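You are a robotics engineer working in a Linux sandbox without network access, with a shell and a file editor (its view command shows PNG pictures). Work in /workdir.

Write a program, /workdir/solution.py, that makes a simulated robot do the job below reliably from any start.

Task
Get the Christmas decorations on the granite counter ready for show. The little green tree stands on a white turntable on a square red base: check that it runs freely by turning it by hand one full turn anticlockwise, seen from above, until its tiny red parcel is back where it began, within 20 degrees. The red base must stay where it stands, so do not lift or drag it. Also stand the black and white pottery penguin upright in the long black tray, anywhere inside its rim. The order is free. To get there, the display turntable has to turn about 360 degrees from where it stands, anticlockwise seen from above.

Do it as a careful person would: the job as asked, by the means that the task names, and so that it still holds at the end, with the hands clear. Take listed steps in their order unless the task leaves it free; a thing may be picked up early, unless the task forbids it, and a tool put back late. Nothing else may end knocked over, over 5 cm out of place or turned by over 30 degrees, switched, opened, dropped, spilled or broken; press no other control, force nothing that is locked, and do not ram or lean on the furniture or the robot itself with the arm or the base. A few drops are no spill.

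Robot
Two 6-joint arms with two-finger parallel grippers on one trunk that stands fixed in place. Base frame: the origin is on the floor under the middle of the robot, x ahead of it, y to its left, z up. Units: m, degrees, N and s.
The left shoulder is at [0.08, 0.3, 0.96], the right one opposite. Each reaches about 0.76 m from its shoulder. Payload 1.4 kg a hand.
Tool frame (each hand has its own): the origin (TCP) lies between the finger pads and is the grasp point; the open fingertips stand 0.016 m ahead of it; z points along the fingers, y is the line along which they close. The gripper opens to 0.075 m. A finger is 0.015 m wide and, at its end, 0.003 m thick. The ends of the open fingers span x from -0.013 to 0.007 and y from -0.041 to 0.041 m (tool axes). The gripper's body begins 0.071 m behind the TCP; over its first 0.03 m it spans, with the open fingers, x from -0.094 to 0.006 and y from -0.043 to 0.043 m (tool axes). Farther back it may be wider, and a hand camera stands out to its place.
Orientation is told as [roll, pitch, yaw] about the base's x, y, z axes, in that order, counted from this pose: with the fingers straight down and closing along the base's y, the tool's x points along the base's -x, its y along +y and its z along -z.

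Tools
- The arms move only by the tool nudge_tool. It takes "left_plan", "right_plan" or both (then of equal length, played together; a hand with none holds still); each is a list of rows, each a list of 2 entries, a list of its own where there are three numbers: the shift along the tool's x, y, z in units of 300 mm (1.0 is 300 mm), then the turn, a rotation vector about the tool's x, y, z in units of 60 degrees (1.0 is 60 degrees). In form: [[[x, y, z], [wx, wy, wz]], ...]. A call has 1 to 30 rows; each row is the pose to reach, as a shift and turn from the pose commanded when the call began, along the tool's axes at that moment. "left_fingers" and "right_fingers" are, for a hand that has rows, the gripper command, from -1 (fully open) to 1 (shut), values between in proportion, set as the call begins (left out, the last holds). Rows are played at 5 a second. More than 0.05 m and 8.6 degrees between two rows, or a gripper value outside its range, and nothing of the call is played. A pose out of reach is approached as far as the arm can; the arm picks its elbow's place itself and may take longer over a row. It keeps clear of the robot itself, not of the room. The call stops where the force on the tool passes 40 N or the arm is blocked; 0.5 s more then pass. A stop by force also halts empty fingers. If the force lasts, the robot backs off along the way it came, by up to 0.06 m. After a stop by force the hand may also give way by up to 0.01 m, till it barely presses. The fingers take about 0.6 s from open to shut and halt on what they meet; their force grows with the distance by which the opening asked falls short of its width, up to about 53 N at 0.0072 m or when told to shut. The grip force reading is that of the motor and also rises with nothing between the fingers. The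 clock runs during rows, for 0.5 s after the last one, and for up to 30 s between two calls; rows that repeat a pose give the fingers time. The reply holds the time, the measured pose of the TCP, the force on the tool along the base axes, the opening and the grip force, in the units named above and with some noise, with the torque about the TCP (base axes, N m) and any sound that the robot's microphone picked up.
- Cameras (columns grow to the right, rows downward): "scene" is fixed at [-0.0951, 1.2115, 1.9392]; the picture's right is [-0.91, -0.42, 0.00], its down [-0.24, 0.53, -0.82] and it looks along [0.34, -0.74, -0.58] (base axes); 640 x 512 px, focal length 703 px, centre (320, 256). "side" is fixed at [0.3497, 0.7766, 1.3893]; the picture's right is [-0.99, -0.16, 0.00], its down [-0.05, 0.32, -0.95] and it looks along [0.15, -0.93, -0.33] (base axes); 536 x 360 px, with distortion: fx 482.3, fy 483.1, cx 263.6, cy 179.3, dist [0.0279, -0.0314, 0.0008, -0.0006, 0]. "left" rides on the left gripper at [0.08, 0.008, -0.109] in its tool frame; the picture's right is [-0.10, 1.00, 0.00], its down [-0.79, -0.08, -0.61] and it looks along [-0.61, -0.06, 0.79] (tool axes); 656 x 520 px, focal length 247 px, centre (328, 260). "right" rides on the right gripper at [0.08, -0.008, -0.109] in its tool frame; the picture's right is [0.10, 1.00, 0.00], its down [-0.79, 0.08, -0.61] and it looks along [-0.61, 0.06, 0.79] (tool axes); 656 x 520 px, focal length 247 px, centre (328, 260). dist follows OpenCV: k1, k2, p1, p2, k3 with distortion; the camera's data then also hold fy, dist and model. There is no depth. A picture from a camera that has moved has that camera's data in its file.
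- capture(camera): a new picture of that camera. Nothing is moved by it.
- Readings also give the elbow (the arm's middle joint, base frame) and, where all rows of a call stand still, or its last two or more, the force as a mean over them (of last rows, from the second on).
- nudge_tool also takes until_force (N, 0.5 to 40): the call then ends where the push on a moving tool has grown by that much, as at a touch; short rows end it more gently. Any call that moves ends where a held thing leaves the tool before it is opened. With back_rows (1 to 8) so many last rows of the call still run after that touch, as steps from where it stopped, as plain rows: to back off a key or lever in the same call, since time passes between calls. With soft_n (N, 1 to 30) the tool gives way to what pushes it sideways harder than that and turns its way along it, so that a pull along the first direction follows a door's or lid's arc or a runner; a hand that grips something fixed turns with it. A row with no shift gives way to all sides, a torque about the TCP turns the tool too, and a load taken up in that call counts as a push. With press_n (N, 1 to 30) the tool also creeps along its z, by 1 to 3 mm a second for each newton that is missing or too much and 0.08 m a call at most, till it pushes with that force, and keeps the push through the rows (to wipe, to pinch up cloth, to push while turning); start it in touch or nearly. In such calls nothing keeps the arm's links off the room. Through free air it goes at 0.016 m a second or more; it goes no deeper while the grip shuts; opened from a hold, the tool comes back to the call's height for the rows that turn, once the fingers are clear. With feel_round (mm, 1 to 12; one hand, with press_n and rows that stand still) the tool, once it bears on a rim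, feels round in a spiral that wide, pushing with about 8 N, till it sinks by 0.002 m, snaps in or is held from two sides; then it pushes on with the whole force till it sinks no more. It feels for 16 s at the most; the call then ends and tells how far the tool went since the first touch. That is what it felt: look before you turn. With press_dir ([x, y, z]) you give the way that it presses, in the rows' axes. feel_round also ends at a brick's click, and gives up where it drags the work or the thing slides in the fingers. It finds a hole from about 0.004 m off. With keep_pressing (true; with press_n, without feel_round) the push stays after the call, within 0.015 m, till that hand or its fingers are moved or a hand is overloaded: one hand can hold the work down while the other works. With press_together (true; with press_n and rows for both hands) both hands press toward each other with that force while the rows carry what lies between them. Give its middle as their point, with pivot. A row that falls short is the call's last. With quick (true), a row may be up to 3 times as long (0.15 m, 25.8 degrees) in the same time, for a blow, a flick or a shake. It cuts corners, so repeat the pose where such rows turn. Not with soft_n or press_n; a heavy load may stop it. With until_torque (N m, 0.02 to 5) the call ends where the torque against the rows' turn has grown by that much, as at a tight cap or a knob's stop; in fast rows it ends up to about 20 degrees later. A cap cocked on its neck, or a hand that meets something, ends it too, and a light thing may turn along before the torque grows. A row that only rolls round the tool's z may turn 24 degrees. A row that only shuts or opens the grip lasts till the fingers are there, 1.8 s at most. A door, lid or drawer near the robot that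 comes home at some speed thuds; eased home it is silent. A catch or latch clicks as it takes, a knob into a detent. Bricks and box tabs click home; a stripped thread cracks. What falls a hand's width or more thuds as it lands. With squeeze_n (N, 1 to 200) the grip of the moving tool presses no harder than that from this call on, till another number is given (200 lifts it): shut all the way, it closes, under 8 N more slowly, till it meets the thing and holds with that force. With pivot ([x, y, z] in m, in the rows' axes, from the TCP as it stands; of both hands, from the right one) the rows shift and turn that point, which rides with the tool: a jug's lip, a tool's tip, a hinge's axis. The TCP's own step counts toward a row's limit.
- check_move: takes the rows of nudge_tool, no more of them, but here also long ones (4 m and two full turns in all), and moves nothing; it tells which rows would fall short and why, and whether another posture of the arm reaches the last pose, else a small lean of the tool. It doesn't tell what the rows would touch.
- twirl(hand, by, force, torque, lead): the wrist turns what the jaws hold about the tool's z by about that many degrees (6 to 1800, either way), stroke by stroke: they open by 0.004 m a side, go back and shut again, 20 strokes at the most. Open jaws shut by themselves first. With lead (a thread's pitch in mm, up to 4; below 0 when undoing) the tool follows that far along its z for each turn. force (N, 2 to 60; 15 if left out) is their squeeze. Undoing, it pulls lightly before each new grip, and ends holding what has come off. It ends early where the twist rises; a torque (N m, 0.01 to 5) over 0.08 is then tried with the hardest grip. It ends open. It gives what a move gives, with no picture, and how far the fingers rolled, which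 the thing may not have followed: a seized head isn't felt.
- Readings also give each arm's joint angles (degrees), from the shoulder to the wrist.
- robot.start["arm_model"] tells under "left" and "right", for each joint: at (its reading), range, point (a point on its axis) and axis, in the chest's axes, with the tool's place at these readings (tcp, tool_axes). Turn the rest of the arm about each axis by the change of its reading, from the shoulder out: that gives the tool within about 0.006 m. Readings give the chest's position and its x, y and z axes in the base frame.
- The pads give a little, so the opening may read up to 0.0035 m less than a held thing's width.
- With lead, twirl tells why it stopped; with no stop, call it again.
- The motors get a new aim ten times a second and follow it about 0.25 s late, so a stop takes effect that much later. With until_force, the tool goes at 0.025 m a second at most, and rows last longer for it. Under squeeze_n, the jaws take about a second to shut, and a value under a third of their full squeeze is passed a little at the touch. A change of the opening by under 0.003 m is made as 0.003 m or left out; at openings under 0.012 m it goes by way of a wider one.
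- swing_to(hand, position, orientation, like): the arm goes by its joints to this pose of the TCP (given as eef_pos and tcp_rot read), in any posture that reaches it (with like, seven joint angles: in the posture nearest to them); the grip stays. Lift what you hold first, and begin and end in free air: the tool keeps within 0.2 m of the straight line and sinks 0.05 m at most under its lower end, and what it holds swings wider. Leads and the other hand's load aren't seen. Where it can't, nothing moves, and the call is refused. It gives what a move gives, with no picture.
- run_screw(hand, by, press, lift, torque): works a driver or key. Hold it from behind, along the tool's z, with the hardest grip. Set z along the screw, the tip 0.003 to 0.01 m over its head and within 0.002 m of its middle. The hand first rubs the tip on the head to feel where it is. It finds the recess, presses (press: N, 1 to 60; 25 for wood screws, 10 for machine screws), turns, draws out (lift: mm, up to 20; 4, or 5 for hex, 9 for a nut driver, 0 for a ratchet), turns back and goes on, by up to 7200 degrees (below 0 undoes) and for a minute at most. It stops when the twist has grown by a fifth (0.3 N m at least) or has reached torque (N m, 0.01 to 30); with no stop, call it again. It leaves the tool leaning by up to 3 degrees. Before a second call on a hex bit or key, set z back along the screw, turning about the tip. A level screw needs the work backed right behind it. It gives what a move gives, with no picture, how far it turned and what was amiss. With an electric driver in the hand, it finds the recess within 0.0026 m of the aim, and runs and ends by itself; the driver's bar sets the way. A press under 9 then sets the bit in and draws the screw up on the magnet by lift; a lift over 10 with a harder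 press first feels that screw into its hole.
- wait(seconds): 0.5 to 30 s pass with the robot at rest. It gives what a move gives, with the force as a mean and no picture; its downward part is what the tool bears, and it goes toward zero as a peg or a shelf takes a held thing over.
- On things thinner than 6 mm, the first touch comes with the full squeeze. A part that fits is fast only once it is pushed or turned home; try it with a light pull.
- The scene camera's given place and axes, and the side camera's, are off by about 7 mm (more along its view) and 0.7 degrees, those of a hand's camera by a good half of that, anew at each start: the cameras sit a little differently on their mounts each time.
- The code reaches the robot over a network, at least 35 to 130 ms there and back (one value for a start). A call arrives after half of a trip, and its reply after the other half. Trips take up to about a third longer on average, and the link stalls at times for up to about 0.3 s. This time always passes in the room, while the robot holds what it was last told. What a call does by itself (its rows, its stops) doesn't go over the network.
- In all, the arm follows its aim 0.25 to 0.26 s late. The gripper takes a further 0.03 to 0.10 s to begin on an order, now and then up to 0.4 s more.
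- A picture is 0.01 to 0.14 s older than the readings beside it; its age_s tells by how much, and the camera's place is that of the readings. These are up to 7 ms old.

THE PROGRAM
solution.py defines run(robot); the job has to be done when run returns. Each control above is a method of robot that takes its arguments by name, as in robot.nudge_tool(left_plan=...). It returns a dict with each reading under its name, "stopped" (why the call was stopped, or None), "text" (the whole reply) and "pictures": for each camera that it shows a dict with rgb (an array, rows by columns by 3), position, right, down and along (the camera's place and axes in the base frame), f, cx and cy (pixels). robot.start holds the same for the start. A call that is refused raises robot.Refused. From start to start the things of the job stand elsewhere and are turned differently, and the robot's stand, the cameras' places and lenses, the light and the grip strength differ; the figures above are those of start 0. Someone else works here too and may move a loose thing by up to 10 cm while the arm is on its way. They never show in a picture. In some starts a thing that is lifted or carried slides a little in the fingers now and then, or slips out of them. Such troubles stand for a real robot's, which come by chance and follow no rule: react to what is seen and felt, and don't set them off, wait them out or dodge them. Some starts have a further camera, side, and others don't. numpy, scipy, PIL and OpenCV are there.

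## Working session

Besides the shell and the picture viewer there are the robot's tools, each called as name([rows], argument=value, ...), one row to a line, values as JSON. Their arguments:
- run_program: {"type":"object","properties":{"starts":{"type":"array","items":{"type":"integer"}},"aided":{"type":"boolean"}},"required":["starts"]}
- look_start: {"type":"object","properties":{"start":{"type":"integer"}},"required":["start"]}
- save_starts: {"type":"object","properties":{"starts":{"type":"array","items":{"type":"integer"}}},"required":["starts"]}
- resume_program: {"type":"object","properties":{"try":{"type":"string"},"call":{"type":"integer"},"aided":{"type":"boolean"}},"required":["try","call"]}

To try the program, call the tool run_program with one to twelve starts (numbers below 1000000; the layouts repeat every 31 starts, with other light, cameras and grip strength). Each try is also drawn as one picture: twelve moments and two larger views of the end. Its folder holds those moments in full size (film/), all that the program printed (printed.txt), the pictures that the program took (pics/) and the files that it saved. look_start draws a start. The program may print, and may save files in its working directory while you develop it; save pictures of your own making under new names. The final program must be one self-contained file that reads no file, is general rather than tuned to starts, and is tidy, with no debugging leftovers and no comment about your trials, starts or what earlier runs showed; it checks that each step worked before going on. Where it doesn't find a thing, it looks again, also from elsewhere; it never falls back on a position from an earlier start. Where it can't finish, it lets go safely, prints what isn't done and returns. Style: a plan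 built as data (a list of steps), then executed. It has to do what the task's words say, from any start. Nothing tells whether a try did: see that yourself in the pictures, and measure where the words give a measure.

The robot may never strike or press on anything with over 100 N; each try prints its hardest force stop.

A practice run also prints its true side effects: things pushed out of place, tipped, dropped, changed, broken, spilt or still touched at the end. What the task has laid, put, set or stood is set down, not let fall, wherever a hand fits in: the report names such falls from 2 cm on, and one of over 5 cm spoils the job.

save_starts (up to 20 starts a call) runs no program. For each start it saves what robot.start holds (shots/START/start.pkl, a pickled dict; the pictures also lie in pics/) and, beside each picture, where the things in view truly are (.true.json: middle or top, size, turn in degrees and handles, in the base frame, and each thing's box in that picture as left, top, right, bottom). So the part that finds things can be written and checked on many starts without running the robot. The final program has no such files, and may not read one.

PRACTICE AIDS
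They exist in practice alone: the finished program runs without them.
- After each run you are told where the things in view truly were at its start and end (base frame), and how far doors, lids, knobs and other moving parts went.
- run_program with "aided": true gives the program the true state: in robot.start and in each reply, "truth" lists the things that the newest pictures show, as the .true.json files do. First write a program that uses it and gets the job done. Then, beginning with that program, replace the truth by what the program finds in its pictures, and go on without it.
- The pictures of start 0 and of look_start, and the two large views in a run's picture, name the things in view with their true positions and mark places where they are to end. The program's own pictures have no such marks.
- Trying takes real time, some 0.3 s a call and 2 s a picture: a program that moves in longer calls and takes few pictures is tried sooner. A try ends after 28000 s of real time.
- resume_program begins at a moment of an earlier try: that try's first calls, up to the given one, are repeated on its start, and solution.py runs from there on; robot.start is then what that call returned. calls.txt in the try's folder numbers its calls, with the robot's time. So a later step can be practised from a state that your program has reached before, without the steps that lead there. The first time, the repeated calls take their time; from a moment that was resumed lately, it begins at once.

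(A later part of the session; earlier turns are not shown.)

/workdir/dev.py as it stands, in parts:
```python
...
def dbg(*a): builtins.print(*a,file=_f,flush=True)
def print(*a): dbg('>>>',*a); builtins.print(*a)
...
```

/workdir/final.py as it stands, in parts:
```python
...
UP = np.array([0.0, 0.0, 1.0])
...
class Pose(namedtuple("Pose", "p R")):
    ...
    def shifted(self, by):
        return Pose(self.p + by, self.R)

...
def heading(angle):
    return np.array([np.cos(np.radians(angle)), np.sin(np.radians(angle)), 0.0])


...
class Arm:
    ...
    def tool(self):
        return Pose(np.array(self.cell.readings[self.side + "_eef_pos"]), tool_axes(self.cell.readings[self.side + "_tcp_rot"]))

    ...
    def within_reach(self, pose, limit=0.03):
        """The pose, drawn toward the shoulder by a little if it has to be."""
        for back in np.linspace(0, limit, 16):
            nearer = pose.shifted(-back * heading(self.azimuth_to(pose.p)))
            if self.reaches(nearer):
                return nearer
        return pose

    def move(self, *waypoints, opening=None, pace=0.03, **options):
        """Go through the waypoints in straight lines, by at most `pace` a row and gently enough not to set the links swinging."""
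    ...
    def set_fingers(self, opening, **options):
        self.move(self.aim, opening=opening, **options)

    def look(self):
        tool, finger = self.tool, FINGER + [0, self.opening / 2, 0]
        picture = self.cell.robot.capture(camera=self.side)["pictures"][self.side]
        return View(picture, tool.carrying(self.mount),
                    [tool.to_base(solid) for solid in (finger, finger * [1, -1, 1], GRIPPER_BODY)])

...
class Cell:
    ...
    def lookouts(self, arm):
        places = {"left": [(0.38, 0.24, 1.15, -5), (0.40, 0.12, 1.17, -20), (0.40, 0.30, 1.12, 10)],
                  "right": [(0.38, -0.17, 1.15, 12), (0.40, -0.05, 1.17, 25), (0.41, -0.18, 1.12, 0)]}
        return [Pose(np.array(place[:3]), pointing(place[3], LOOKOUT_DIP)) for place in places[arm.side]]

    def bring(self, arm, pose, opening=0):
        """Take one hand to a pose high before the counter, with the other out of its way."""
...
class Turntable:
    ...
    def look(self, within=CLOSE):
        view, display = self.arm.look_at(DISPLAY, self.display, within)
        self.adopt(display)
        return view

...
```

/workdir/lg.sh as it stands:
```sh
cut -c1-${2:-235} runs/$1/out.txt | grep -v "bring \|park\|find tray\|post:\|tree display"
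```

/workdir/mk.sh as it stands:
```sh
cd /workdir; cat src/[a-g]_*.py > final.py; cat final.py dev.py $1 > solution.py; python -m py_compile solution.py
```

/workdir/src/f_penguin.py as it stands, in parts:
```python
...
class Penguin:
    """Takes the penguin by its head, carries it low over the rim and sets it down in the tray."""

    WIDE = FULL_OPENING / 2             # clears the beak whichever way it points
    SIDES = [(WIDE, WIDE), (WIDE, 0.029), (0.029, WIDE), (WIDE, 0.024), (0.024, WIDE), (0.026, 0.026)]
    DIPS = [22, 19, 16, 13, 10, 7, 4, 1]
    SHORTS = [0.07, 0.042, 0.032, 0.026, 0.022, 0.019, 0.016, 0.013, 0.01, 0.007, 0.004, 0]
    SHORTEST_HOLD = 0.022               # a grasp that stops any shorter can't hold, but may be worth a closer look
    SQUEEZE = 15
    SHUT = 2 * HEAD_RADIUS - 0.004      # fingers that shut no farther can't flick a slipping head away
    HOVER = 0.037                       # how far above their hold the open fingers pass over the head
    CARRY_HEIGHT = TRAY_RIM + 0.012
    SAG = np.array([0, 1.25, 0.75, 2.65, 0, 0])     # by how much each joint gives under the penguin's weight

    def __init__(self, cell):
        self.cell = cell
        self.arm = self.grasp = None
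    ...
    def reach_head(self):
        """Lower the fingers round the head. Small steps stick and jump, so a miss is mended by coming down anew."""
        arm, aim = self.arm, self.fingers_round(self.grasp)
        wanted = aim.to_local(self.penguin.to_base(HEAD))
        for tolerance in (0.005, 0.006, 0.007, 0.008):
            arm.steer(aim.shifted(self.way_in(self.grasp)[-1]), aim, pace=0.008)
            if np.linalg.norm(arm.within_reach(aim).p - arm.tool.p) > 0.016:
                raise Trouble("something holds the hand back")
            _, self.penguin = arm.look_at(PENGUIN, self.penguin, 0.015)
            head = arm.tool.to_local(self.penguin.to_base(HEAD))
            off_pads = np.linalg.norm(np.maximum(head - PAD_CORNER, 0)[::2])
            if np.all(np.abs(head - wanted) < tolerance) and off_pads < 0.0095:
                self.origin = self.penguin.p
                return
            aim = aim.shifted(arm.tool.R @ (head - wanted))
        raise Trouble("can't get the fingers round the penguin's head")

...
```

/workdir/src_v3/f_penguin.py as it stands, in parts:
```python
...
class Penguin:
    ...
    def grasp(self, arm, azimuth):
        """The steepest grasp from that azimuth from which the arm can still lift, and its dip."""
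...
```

View /workdir/runs/049_start7/film.png

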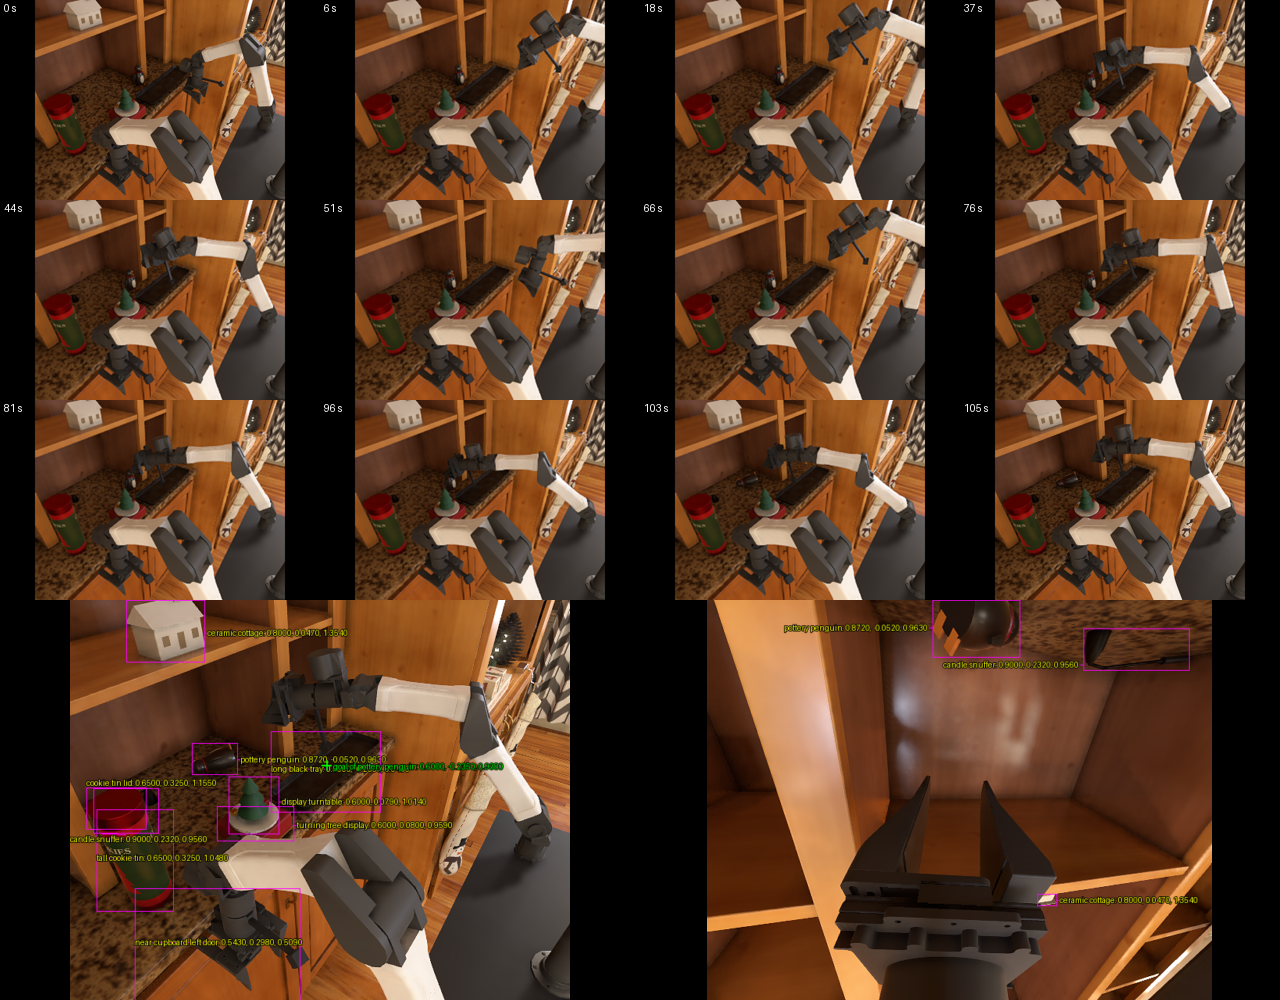

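```bash
cd /workdir; sed -i 's/    SQUEEZE = 15/    SQUEEZE = 30/' src/f_penguin.py; cat x11.py; cat off.py; for r in 048_start67 040_start234 038_start228; do ls runs/$r/pics/*.png | tail -7 | tr '\n' ' '; echo; done
```

```text
def _tilt_test(self):
    arm=self.arm
    def show(tag):
        v=arm.look(); T=_TRUTH['pottery penguin']; dbg('TEST',tag,'dip',round(np.degrees(np.arcsin(-arm.tool.R[2,2]))),'w',arm.opening,'g',self.cell.readings[arm.side+'_grasp_force'],T['centre'],T.get('tilt'))
    base=arm.aim.shifted(0.02*UP); az=self.grasp.azimuth
    for sq in (30,18,10,6):
        arm.move(base,pace=0.012); arm.set_fingers(self.SHUT,squeeze_n=sq); show(f'sq {sq} level')
        for d in (20,40,-10):
            arm.move(Pose(base.p,turn(np.radians(d)*heading(az+90))@base.R),pace=0.015); show(f'sq {sq} +{d}')
Penguin.tilt_test=_tilt_test
_plan=make_plan
def make_plan(cell):
    j=_plan(cell)[1]; p=j.steps[0].__self__
    return [j._replace(steps=j.steps[:6]+[p.tilt_test],back_off=lambda:None,tries=1)]
import sys,time
from ds import *
exec(''.join(open(f'/workdir/src/{n}.py').read() for n in('a_geometry','b_things','c_vision')))
np.set_printoptions(precision=4,suppress=True,linewidth=170)
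def toolpose(r,h): return Pose(np.array(r[h+'_eef_pos']),tool_axes(r[h+'_tcp_rot']))
def cals(st): return {h:calibrate(st['pictures'][h],toolpose(st,h),st[h+'_width']) for h in('left','right')}
def mkview(r,h,cal):
    T=toolpose(r,h); w=r[h+'_width']; f=FINGER+[0,w/2,0]
    v=View(r['pictures'][h],Pose(T.to_base(cal.p),T.R@cal.R),[T.to_base(s) for s in(f,f*[1,-1,1],GRIPPER_BODY)]); v.tool=T; return v
def draw(v,items,size=400,pad=25,full=False):
    U=[v.project(p.to_base(s)) for th,p in items if p is not None for _,s,_ in outline(v,th,p)]
    U=np.vstack(U) if U else np.array([[0,0],[656,520.]])
    c=(U.min(0)+U.max(0))/2; h=(U.max(0)-U.min(0)).max()/2+pad
    if full: c=np.array([328,260]);h=328
    k=size/2/h
    im=cv2.warpAffine(v.rgb,np.array([[k,0,size/2-k*c[0]],[0,k,size/2-k*c[1]]]),(size,size),flags=cv2.INTER_LINEAR)
    im=(255*(np.clip(im,0,255)/255)**.7).astype(np.uint8)
    for u in U: cv2.circle(im,tuple(np.round((u-c)*k+size/2).astype(int)),1 if k>1.5 else 0,(0,255,255),-1)
    return np.ascontiguousarray(im[::-1,::-1])
NAMES={'tree display':'turning tree display','penguin':'pottery penguin','tray':'long black tray'}
runs/048_start67/pics/063_left.png runs/048_start67/pics/072_right.png runs/048_start67/pics/074_right.png runs/048_start67/pics/077_right.png runs/048_start67/pics/082_left.png runs/048_start67/pics/084_left.png runs/048_start67/pics/087_left.png 
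runs/040_start234/pics/069_left.png runs/040_start234/pics/074_right.png runs/040_start234/pics/077_right.png runs/040_start234/pics/079_right.png runs/040_start234/pics/084_left.png runs/040_start234/pics/086_left.png runs/040_start234/pics/089_left.png 
runs/038_start228/pics/200_left.png runs/038_start228/pics/204_right.png runs/038_start228/pics/206_right.png runs/038_start228/pics/208_right.png runs/038_start228/pics/213_left.png runs/038_start228/pics/215_left.png runs/038_start228/pics/217_left.png 
```

```bash
cd /workdir; python - <<'E'
import cv2,numpy as np
fs=['048_start67/pics/074_right','048_start67/pics/084_left','040_start234/pics/074_right','040_start234/pics/077_right','038_start228/pics/204_right','038_start228/pics/208_right']
ims=[]
for f in fs:
    im=cv2.imread(f'runs/{f}.png')[::-1,::-1]
    im=(255*(im/255)**.7).astype(np.uint8)
    ims.append(cv2.resize(im[200:480,130:530],None,fx=1.3,fy=1.3,interpolation=cv2.INTER_CUBIC))
cv2.imwrite('/tmp/m.png',np.vstack([np.hstack(ims[0::2]),np.hstack(ims[1::2])]))
E
```

```text
(no output)
```

View /tmp/m.png

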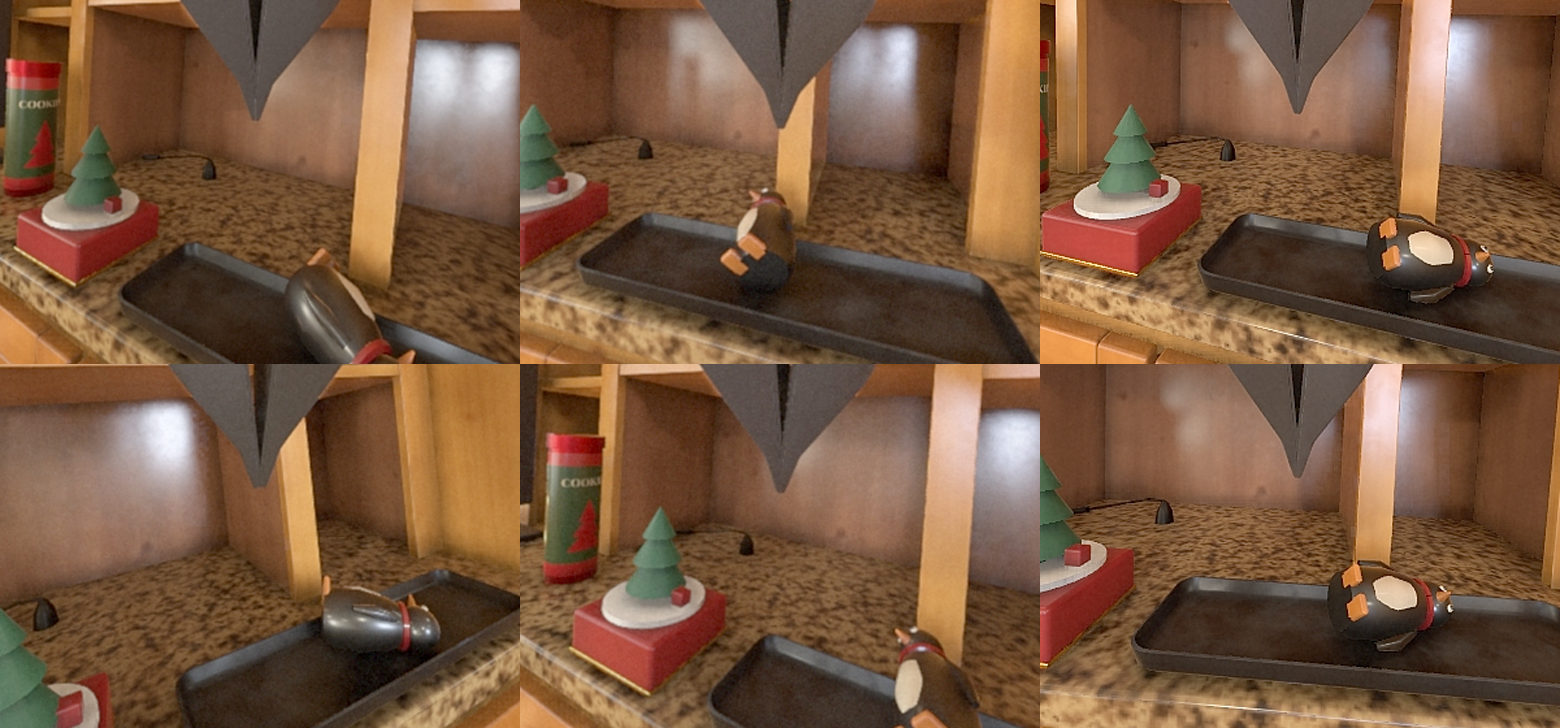

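```bash
cd /workdir; sed -i 's/for d in (20,40,-10)/for d in (22,-18,0)/; s/for sq in (30,18,10,6)/for sq in (16,10,7,5)/' x11.py; sh mk.sh x11.py
```

```text
(no output)
```

run_program(starts=[2,29], aided=true)

```text
start 2: the program ran to its end; ended at 52 s after 19 calls; force stops 0; side effects: none; picture: runs/051_start2/film.png
truly, at the start (base frame, m): display turntable middle [0.55, 0.202, 1.014], turned to 0.0 degrees (shut 0.0, open 360.0); pottery penguin middle [0.675, -0.042, 0.994], turned -90.0 degrees; black tray top [0.55, -0.112, 0.938], turned -90.0 degrees; left stocking holder middle [0.245, -0.54, 0.893], turned -90.0 degrees; turning tree display middle [0.55, 0.203, 0.959], turned -90.0 degrees; long black tray middle [0.55, -0.112, 0.945], turned -90.0 degrees; tall cookie tin middle [0.6, 0.448, 1.048], turned -90.0 degrees; left christmas stocking middle [0.212, -0.538, 0.558], its own corners [[0.249, -0.442, 0.457], [0.196, -0.58, 0.342], [0.167, -0.652, 0.735], [0.212, -0.538, 0.821]], 20% lying open; cookie tin lid middle [0.6, 0.448, 1.155], turned -90.0 degrees; near cupboard left door middle [0.493, 0.398, 0.509], turned to 0.0 degrees (shut 0.0, open 88.0)
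truly, at the end (base frame, m): display turntable middle [0.55, 0.202, 1.014], turned to 0.0 degrees (shut 0.0, open 360.0); pottery penguin middle [0.675, -0.042, 0.994], turned -90.0 degrees; black tray top [0.55, -0.112, 0.938], turned -90.0 degrees; long black tray middle [0.55, -0.112, 0.945], turned -90.0 degrees; turning tree display middle [0.55, 0.203, 0.959], turned -90.0 degrees; tall cookie tin middle [0.6, 0.448, 1.048], turned -90.0 degrees; ceramic cottage middle [0.75, 0.147, 1.354], turned -90.0 degrees; candle snuffer middle [0.85, 0.332, 0.956], turned -90.0 degrees; cookie tin lid middle [0.6, 0.448, 1.155], turned -90.0 degrees; near cupboard left door middle [0.493, 0.398, 0.509], turned to 0.0 degrees (shut 0.0, open 88.0)
truly, parts that move: display turntable turns from 0 (shut) to 360 (open) degrees: 0 at the start, 0 to 0 on the way, 0 at the end; near cupboard left door turns from 0 (shut) to 88 (open) degrees: 0 at the start, 0 to 0 on the way, 0 at the end
Reach head: can't get the fingers round the penguin's head.
Not done: stand the penguin in the tray.

start 29: the program ran to its end; ended at 52 s after 22 calls; force stops 0; side effects: penguin figurine is still touched; picture: runs/051_start29/film.png
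truly, at the start (base frame, m): display turntable middle [0.55, 0.236, 1.014], turned to 0.0 degrees (shut 0.0, open 360.0); pottery penguin middle [0.648, -0.06, 0.994], turned -120.0 degrees; black tray top [0.55, -0.078, 0.938], turned -90.0 degrees; left stocking holder middle [0.245, -0.49, 0.893], turned -90.0 degrees; turning display switch middle [0.545, 0.3, 0.958], slid to 0.0 (shut 0.0, open 0.01); turning tree display middle [0.55, 0.237, 0.959], turned -90.0 degrees; stocking loop middle [0.21, -0.491, 0.844], turned -91.0 degrees; long black tray middle [0.55, -0.078, 0.945], turned -90.0 degrees; tall cookie tin middle [0.6, 0.482, 1.048], turned -90.0 degrees; left christmas stocking middle [0.212, -0.488, 0.558], its own corners [[0.249, -0.392, 0.457], [0.196, -0.53, 0.342], [0.167, -0.602, 0.735], [0.212, -0.488, 0.821]], 20% lying open; cookie tin lid middle [0.6, 0.482, 1.155], turned -90.0 degrees; near cupboard left door middle [0.493, 0.448, 0.509], turned to 0.0 degrees (shut 0.0, open 88.0)
truly, at the end (base frame, m): display turntable middle [0.55, 0.236, 1.014], turned to 0.0 degrees (shut 0.0, open 360.0); pottery penguin middle [0.541, -0.06, 1.05], turned -121.0 degrees; black tray top [0.55, -0.078, 0.938], turned -90.0 degrees; long black tray middle [0.55, -0.078, 0.945], turned -90.0 degrees; turning display switch middle [0.545, 0.3, 0.958], slid to 0.0 (shut 0.0, open 0.01); turning tree display middle [0.55, 0.237, 0.959], turned -90.0 degrees; tall cookie tin middle [0.6, 0.482, 1.048], turned -90.0 degrees; ceramic cottage middle [0.75, 0.197, 1.354], turned -90.0 degrees; cookie tin lid middle [0.6, 0.482, 1.155], turned -90.0 degrees; near cupboard left door middle [0.493, 0.448, 0.509], turned to 0.0 degrees (shut 0.0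, open 88.0)
truly, parts that move: display turntable turns from 0 (shut) to 360 (open) degrees: 0 at the start, 0 to 0 on the way, 0 at the end; turning display switch slides from 0 (shut) to 10 (open) mm: 0 at the start, 0 to 0 on the way, 0 at the end; near cupboard left door turns from 0 (shut) to 88 (open) degrees: 0 at the start, 0 to 0 on the way, 0 at the end
 tilt test: the right arm can't reach where it has to go.
Not done: stand the penguin in the tray.
```

```bash
cd /workdir; sh lg.sh 051_start2 215 | tail -16; sed -i 's/arm.move(Pose(base.p,turn(np.radians(d)\*heading(az+90))@base.R),pace=0.015)/arm.move(Pose(base.p,turn(np.radians(d)*heading(az+90))@base.R),pace=0.015)/; s/base=arm.aim.shifted(0.02\*UP)/base=arm.aim.shifted(0.005*UP-0.06*heading(self.grasp.azimuth))/; s/for d in (22,-18,0)/for d in (20,-12,0)/' x11.py; sh mk.sh x11.py
```

```text
#8 t=28.0 approach r at [ 0.6333 -0.048   1.059 ] dip 24 az -1 lag [-1.8  0.1  5.1] [ 0.4 -0.5 -0.4] F [-4.9, -3.6, -1.8] w 0.0748 g 0.0 el 52.8 
    follow penguin: [ 0.6801 -0.0498  0.9244] tilt 3 q 0.95 l 0.63 yaw -92 head in tool [10.1  1.2 60.4] | true [0.675, -0.042, 0.994] -90.0 0
    GRASP right az 0 dip 19 short 0 gaps [ 29. 126.  11.   8. 145.  27.] sides (0.0375, 0.0375) penguin [ 0.6801 -0.0498  0.9244] yaw 268 place [ 0.5507 -0.0496  0.9342] post [ 0.007 -0.077  0.   ]
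#10 t=31.6 approach r at [ 0.6779 -0.0485  1.0588] dip 22 az -0 lag [-1.6  1.3  5.4] [ 0.4 -0.2 -0.3] F [0.6, 0.7, 1.2] w 0.0748 g 0.0 el 29.6 
    follow penguin: [ 0.6813 -0.0458  0.9268] tilt 2 q 0.89 l 0.49 yaw -92 head in tool [26.4  5.5 17.9] | true [0.675, -0.042, 0.994] -90.0 0
    GRASP right az 0 dip 19 short 0 gaps [ 29. 126.  11.   8. 145.  27.] sides (0.0375, 0.0375) penguin [ 0.6813 -0.0458  0.9268] yaw 268 place [ 0.5517 -0.0457  0.9357] post [ 0.007 -0.077 -0.   ]
#12 t=35.9 reach_head r at [ 0.6819 -0.0458  1.0342] dip 20 az -1 lag [ 0.2 -1.3  3.4] [ 0.1 -0.  -0.3] F [2.9, 1.2, 2.0] w 0.0748 g 0.1 el 43.0 
    follow penguin: [ 0.6805 -0.0435  0.9267] tilt 2 q 0.85 l 0.70 yaw -92 head in tool [5.9 4.4 3.5] | true [0.675, -0.042, 0.994] -90.0 0
#14 t=41.3 reach_head r at [ 0.6818 -0.0414  1.0166] dip 21 az -1 lag [ 0.7 -1.2 -5. ] [-0.4  0.8 -0.2] F [12.3, 6.2, 2.9] w 0.0748 g 0.0 el 44.8 
    follow penguin: [ 0.6803 -0.0419  0.9284] tilt 2 q 0.78 l 0.53 yaw -92 head in tool [-12.2   1.2  -3.4] | true [0.675, -0.042, 0.994] -90.0 0
#16 t=47.0 reach_head r at [ 0.6799 -0.041   1.0354] dip 20 az -0 lag [-0.7 -2.3  3.6] [ 0.1 -0.1 -0.2] F [1.5, 0.9, 1.1] w 0.0748 g 0.0 el 42.5 
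    follow penguin: [ 0.6798 -0.0433  0.927 ] tilt 2 q 0.85 l 0.71 yaw -92 head in tool [ 6.3 -0.2  5.1] | true [0.675, -0.042, 0.994] -90.0 0
#18 t=52.3 reach_head r at [ 0.6814 -0.0398  1.0159] dip 21 az -1 lag [ 0.4 -0.8 -5.6] [-0.3  0.7 -0.3] F [4.8, 2.8, 1.8] w 0.0748 g 0.1 el 45.0 
    follow penguin: [ 0.6805 -0.0426  0.9275] tilt 2 q 0.79 l 0.59 yaw -92 head in tool [-12.2  -1.   -2.5] | true [0.675, -0.042, 0.994] -90.0 0
>>> Reach head: can't get the fingers round the penguin's head.
>>> Not done: stand the penguin in the tray.
```

run_program(starts=[29,1], aided=true)

```text
start 29: the program ran to its end; ended at 88 s after 41 calls; force stops 0; side effects: penguin figurine tipped; penguin figurine on the floor; penguin figurine was dropped, not set down; pottery penguin was let fall 92 cm into its place; picture: runs/052_start29/film.png
truly, at the start (base frame, m): display turntable middle [0.55, 0.236, 1.014], turned to 0.0 degrees (shut 0.0, open 360.0); pottery penguin middle [0.648, -0.06, 0.994], turned -120.0 degrees; black tray top [0.55, -0.078, 0.938], turned -90.0 degrees; left stocking holder middle [0.245, -0.49, 0.893], turned -90.0 degrees; turning display switch middle [0.545, 0.3, 0.958], slid to 0.0 (shut 0.0, open 0.01); turning tree display middle [0.55, 0.237, 0.959], turned -90.0 degrees; stocking loop middle [0.21, -0.491, 0.844], turned -91.0 degrees; long black tray middle [0.55, -0.078, 0.945], turned -90.0 degrees; tall cookie tin middle [0.6, 0.482, 1.048], turned -90.0 degrees; left christmas stocking middle [0.212, -0.488, 0.558], its own corners [[0.249, -0.392, 0.457], [0.196, -0.53, 0.342], [0.167, -0.602, 0.735], [0.212, -0.488, 0.821]], 20% lying open; cookie tin lid middle [0.6, 0.482, 1.155], turned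 -90.0 degrees; near cupboard left door middle [0.493, 0.448, 0.509], turned to 0.0 degrees (shut 0.0, open 88.0)
truly, at the end (base frame, m): display turntable middle [0.55, 0.236, 1.014], turned to 0.0 degrees (shut 0.0, open 360.0); pottery penguin middle [0.252, -0.14, 0.1], turned -74.0 degrees; black tray top [0.55, -0.078, 0.938], turned -90.0 degrees; long black tray middle [0.55, -0.078, 0.945], turned -90.0 degrees; turning display switch middle [0.545, 0.3, 0.958], slid to 0.0 (shut 0.0, open 0.01); turning tree display middle [0.55, 0.237, 0.959], turned -90.0 degrees; tall cookie tin middle [0.6, 0.482, 1.048], turned -90.0 degrees; cookie tin lid middle [0.6, 0.482, 1.155], turned -90.0 degrees; near cupboard left door middle [0.493, 0.448, 0.509], turned to 0.0 degrees (shut 0.0, open 88.0)
truly, parts that move: display turntable turns from 0 (shut) to 360 (open) degrees: 0 at the start, 0 to 0 on the way, 0 at the end; turning display switch slides from 0 (shut) to 10 (open) mm: 0 at the start, 0 to 0 on the way, 0 at the end; near cupboard left door turns from 0 (shut) to 88 (open) degrees: 0 at the start, 0 to 0 on the way, 0 at the end
 tilt test: the right arm fell short (stopped in row 16 (right hand): the held thing left the tool; the commanded pose is now the measured one).
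Not done: stand the penguin in the tray.

start 1: the program ran to its end; ended at 123 s after 55 calls; force stops 0; side effects: penguin figurine is still touched; picture: runs/052_start1/film.png
truly, at the start (base frame, m): display turntable middle [0.55, 0.269, 1.014], turned to 0.0 degrees (shut 0.0, open 360.0); pottery penguin middle [0.648, -0.027, 0.994], turned -120.0 degrees; black tray top [0.55, -0.045, 0.938], turned -90.0 degrees; left stocking holder middle [0.245, -0.49, 0.893], turned -90.0 degrees; turning tree display middle [0.55, 0.27, 0.959], turned -90.0 degrees; long black tray middle [0.55, -0.045, 0.945], turned -90.0 degrees; tall cookie tin middle [0.6, 0.515, 1.048], turned -90.0 degrees; left christmas stocking middle [0.212, -0.488, 0.558], its own corners [[0.249, -0.392, 0.457], [0.196, -0.53, 0.342], [0.167, -0.602, 0.735], [0.212, -0.488, 0.821]], 20% lying open; near cupboard left door middle [0.493, 0.448, 0.509], turned to 0.0 degrees (shut 0.0, open 88.0)
truly, at the end (base frame, m): display turntable middle [0.55, 0.269, 1.014], turned to 0.0 degrees (shut 0.0, open 360.0); pottery penguin middle [0.481, -0.021, 1.038], turned -117.0 degrees; black tray top [0.55, -0.045, 0.938], turned -90.0 degrees; long black tray middle [0.55, -0.045, 0.945], turned -90.0 degrees; turning tree display middle [0.55, 0.27, 0.959], turned -90.0 degrees; tall cookie tin middle [0.6, 0.515, 1.048], turned -90.0 degrees; ceramic cottage middle [0.75, 0.197, 1.354], turned -90.0 degrees; near cupboard left door middle [0.493, 0.448, 0.509], turned to 0.0 degrees (shut 0.0, open 88.0)
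truly, parts that move: display turntable turns from 0 (shut) to 360 (open) degrees: 0 at the start, 0 to 0 on the way, 0 at the end; near cupboard left door turns from 0 (shut) to 88 (open) degrees: 0 at the start, 0 to 0 on the way, 0 at the end
```

```bash
cd /workdir; grep -h "TEST" runs/052_start29/out.txt; echo; grep -h TEST runs/052_start1/out.txt
```

```text
TEST sq 16 level dip 25 w 0.0447 g 19.1 [0.485, -0.076, 1.044] 2
TEST sq 16 +20 dip 43 w 0.0447 g 18.8 [0.475, -0.074, 1.05] 5
TEST sq 16 +-12 dip 14 w 0.0447 g 18.8 [0.492, -0.077, 1.04] 25
TEST sq 16 +0 dip 24 w 0.0447 g 19.0 [0.483, -0.076, 1.045] 15
TEST sq 10 level dip 25 w 0.0449 g 12.6 [0.482, -0.076, 1.045] 15
TEST sq 10 +20 dip 43 w 0.0449 g 12.8 [0.476, -0.073, 1.049] 2
TEST sq 10 +-12 dip 14 w 0.0449 g 13.2 [0.492, -0.077, 1.042] 24
TEST sq 10 +0 dip 24 w 0.0449 g 12.3 [0.482, -0.075, 1.045] 14
TEST sq 7 level dip 24 w 0.0451 g 6.8 [0.482, -0.075, 1.046] 14

TEST sq 16 level dip 21 w 0.0445 g 17.4 [0.487, -0.023, 1.042] 2
TEST sq 16 +20 dip 39 w 0.0413 g 14.5 [0.475, -0.019, 1.046] 5
TEST sq 16 +-12 dip 9 w 0.0413 g 14.4 [0.505, -0.019, 1.028] 26
TEST sq 16 +0 dip 20 w 0.0413 g 14.9 [0.49, -0.02, 1.037] 17
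TEST sq 10 level dip 20 w 0.0413 g 11.0 [0.49, -0.02, 1.036] 16
TEST sq 10 +20 dip 39 w 0.0413 g 11.5 [0.475, -0.02, 1.046] 4
TEST sq 10 +-12 dip 9 w 0.0413 g 11.0 [0.503, -0.02, 1.029] 23
TEST sq 10 +0 dip 20 w 0.0413 g 11.4 [0.488, -0.021, 1.037] 12
TEST sq 7 level dip 20 w 0.0413 g 11.1 [0.488, -0.021, 1.037] 12
TEST sq 7 +20 dip 39 w 0.0413 g 10.8 [0.473, -0.02, 1.045] 8
TEST sq 7 +-12 dip 9 w 0.0413 g 10.7 [0.502, -0.02, 1.028] 22
TEST sq 7 +0 dip 20 w 0.0413 g 10.8 [0.486, -0.02, 1.036] 11
TEST sq 5 level dip 20 w 0.0415 g 6.5 [0.486, -0.02, 1.036] 11
TEST sq 5 +20 dip 39 w 0.0415 g 6.8 [0.473, -0.02, 1.046] 6
TEST sq 5 +-12 dip 9 w 0.0415 g 6.2 [0.497, -0.021, 1.027] 14
TEST sq 5 +0 dip 20 w 0.0415 g 6.0 [0.481, -0.021, 1.038] 4
```

```bash
cd /workdir; python - <<'E'
import glob,re
for d in sorted(glob.glob('runs/*')):
    if int(d[5:8])<35: continue
    try: L=open(d+'/out.txt').read().split('\n')
    except: continue
    seq=[]
    for i,l in enumerate(L+['#0 t=0 x']):
        if re.match(r'#\d+ t=\S+ reach_head ',l):
            m=re.search(r'head in tool (\[.*?\])',L[i+1])
            if m: seq.append(m[1]+' lagz '+re.search(r'lag \[(.*?)\]',l)[1].split()[2])
        elif l.startswith('#'):
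            if len(seq)>1: print(d[5:],' | '.join(' '.join(s.split()) for s in seq))
            seq=[]
E
```

```text
035_start69 [-8.6 -7.1 -3.7] lagz 7.7 | [-4.6 -6.6 0.6] lagz 5.9
035_start69 [-10.6 -0.4 4.1] lagz 5.5 | [ 6.6 1.3 11.4] lagz 4.1 | [-9.8 -0.3 4.6] lagz 7.7
035_start75 [-4.1 -0.3 2.5] lagz -7.9 | [-2.6 0.9 -0.2] lagz 5.
036_start75 [-5. -0.6 2.6] lagz -10.7 | [6. 0.7 1.4] lagz 6.8
037_start119 [ 7. -0.7 25.7] lagz 6.2 | [-7.3 -0.8 24.4] lagz 8. | [ 5.3 1.1 26.4] lagz 4.9 | [-1.4 1.5 28.6] lagz 5.2
037_start119 [12.4 -9.8 11.2] lagz 11.7 | [-4.5 -8.8 10.8] lagz 2.2
037_start150 [-0.6 -7.8 7.6] lagz 8. | [-0.8 -7.2 12.9] lagz 5.8
037_start181 [ 4.2 -10.8 12.1] lagz 14.9 | [ -1.6 -10.8 13.5] lagz 11.8
038_start219 [8.5 2.2 5.6] lagz 6.5 | [-13.3 1.7 -2.7] lagz -3.8 | [6.7 0.8 3.6] lagz 11.8 | [-10.3 0.3 -2.5] lagz -1.6
038_start219 [15.1 -9. 7.5] lagz 25.4 | [ 3.6 -3.2 7.7] lagz 25.
038_start220 [-8.1 2.4 -2.5] lagz -10.3 | [0.8 0.9 1.8] lagz -7.
038_start223 [-12.5 -6.8 3.4] lagz 5.1 | [-1.5 -5.6 11.5] lagz 8.7 | [ 5.6 -6. 10.5] lagz 8.8 | [-3.1 -6.7 2.8] lagz 7.
038_start224 [-9.5 -2.2 9.4] lagz 8.3 | [-3.5 0.7 13.1] lagz 7.9
038_start227 [-7.6 1.1 -0.1] lagz 6.5 | [4.5 1.8 4.7] lagz 3.1 | [-9.2 1.7 3.8] lagz 7.
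038_start227 [-10.7 -3.4 -2.9] lagz -10.6 | [-3.1 2. 0.8] lagz -12.5
039_start219 [7.2 3.8 3.7] lagz 8.4 | [-4.5 2.9 -0.1] lagz 3.3
039_start227 [-6.6 -0.6 -1.8] lagz 6.6 | [-7. 1. 3.8] lagz -1.
039_start69 [-11. -1.7 6. ] lagz 5.6 | [ 7.7 -0.9 10.1] lagz 5.1 | [-8.5 0.3 6.3] lagz 10.5
040_start230 [-3.4 -0.8 3.6] lagz -9.1 | [ 2.2 1.1 -0.4] lagz 10.4
040_start232 [-7.1 -0.2 -4.3] lagz -10.2 | [-2.9 1.2 1.3] lagz -9.9
040_start239 [-10. -2.1 2.7] lagz 6.7 | [-3.5 -0.5 5. ] lagz 6.3
046_start241 [-8.3 -1. 1. ] lagz -9.4 | [-2.1 -0.2 1.8] lagz -8.1
046_start244 [-8.8 0.8 -2.8] lagz -11.1 | [-0.4 0.3 3.3] lagz -7.7
046_start245 [4.9 0.6 8.8] lagz 11. | [-2.4 -1.8 4.9] lagz 5.8
046_start250 [2.4 3.9 2.5] lagz -0.7 | [-9.1 1.5 -1.8] lagz -6.5 | [ 3.4 -0.6 3.8] lagz -0.
046_start252 [-9.6 0.3 -1.6] lagz -10.8 | [-1.1 -0.8 2.4] lagz -8.3
048_start10 [-8.7 -0. -0.4] lagz 5.4 | [-1.4 1.7 6.4] lagz 7.4
048_start219 [-5.3 2.8 -4.7] lagz -10.4 | [-2.1 -0.3 1.6] lagz -9.7
048_start227 [-10.8 -1.4 8.8] lagz 4.2 | [11.2 -1.4 18.9] lagz 7.8 | [-19.6 0.5 6.6] lagz 0.9 | [-0.2 1.8 19.9] lagz 6.
048_start67 [-8.4 -0.1 1.3] lagz -10.1 | [ 5.6 -0.3 2.3] lagz -2. | [-10.6 0.1 -0.7] lagz -8.9 | [3.4 0.3 3.5] lagz -2.8
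048_start69 [-10. -1.8 5.4] lagz 6.3 | [-1.7 1. 10.3] lagz 8.
051_start2 [5.9 4.4 3.5] lagz 3.4 | [-12.2 1.2 -3.4] lagz -5. | [ 6.3 -0.2 5.1] lagz 3.6 | [-12.2 -1. -2.5] lagz -5.6
```

```bash
cd /workdir; sed -i 's/aim = aim.shifted(arm.tool.R @ (head - wanted))/aim = aim.shifted(0.6 * arm.tool.R @ (head - wanted))/' src/f_penguin.py; cp -r src src_v10; cat ds.py; cat > x15.py <<'E'


def _topple(self):
    """dev only: knock the penguin over to have something to practise on"""
    arm=self.arm; rng=np.random.default_rng(int(1e4*abs(arm.tool.p[1]))+int(self.cell.readings['t']*10))
    mode=rng.integers(0,4); az=self.grasp.azimuth
    arm.set_fingers(0.075); self.in_hand=None; t=arm.tool
    if mode<2:
        s=1 if mode else -1
        arm.move(t.shifted(0.006*UP+0.075*heading(az+s*rng.uniform(80,100))),pace=0.02)
    else:
        arm.move(t.shifted(0.01*UP-0.05*heading(az)),pace=0.02); arm.set_fingers(0.02)
        arm.move(arm.within_reach(t.shifted(0.01*UP+0.035*heading(az+rng.uniform(-20,20)))),pace=0.02)
    arm.move(arm.within_reach(arm.aim.shifted(0.05*UP-0.04*heading(az)),0.1)); self.close_by=False
    dbg('TOPPLE mode',mode)
def _tour(self):
    for arm in (self.cell.right,self.cell.left):
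        for L in self.cell.lookouts(arm):
            self.cell.bring(arm,L); arm.look()
    dbg('TRUTH',_TRUTH.get('pottery penguin'))
Penguin.topple=_topple; Penguin.tour=_tour
_plan=make_plan
def make_plan(cell):
    j=_plan(cell)[1]; p=j.steps[0].__self__
    return [j._replace(steps=j.steps[:7]+[p.topple,p.tour],tries=2)]
E
sh mk.sh x15.py
```

```text
import pickle,glob,numpy as np,cv2
def logs(pat):
    for d in sorted(glob.glob(f'/workdir/runs/{pat}'),key=lambda d:(d.split('_start')[0],int(d.split('start')[1]))):
        try: yield d,pickle.load(open(d+'/log.pkl','rb'))
        except FileNotFoundError: pass
def tr(r,name):
    for x in r.get('truth') or []:
        if x['name']==name: return x
def sheet(ims,out,cols=4,size=None):
    h=max(i.shape[0] for i in ims);w=max(i.shape[1] for i in ims)
    W=np.zeros((h*((len(ims)+cols-1)//cols),w*cols,3),np.uint8)
    for k,i in enumerate(ims): W[(k//cols)*h:(k//cols)*h+i.shape[0],(k%cols)*w:(k%cols)*w+i.shape[1]]=i
    cv2.imwrite(out,W[...,::-1])
```

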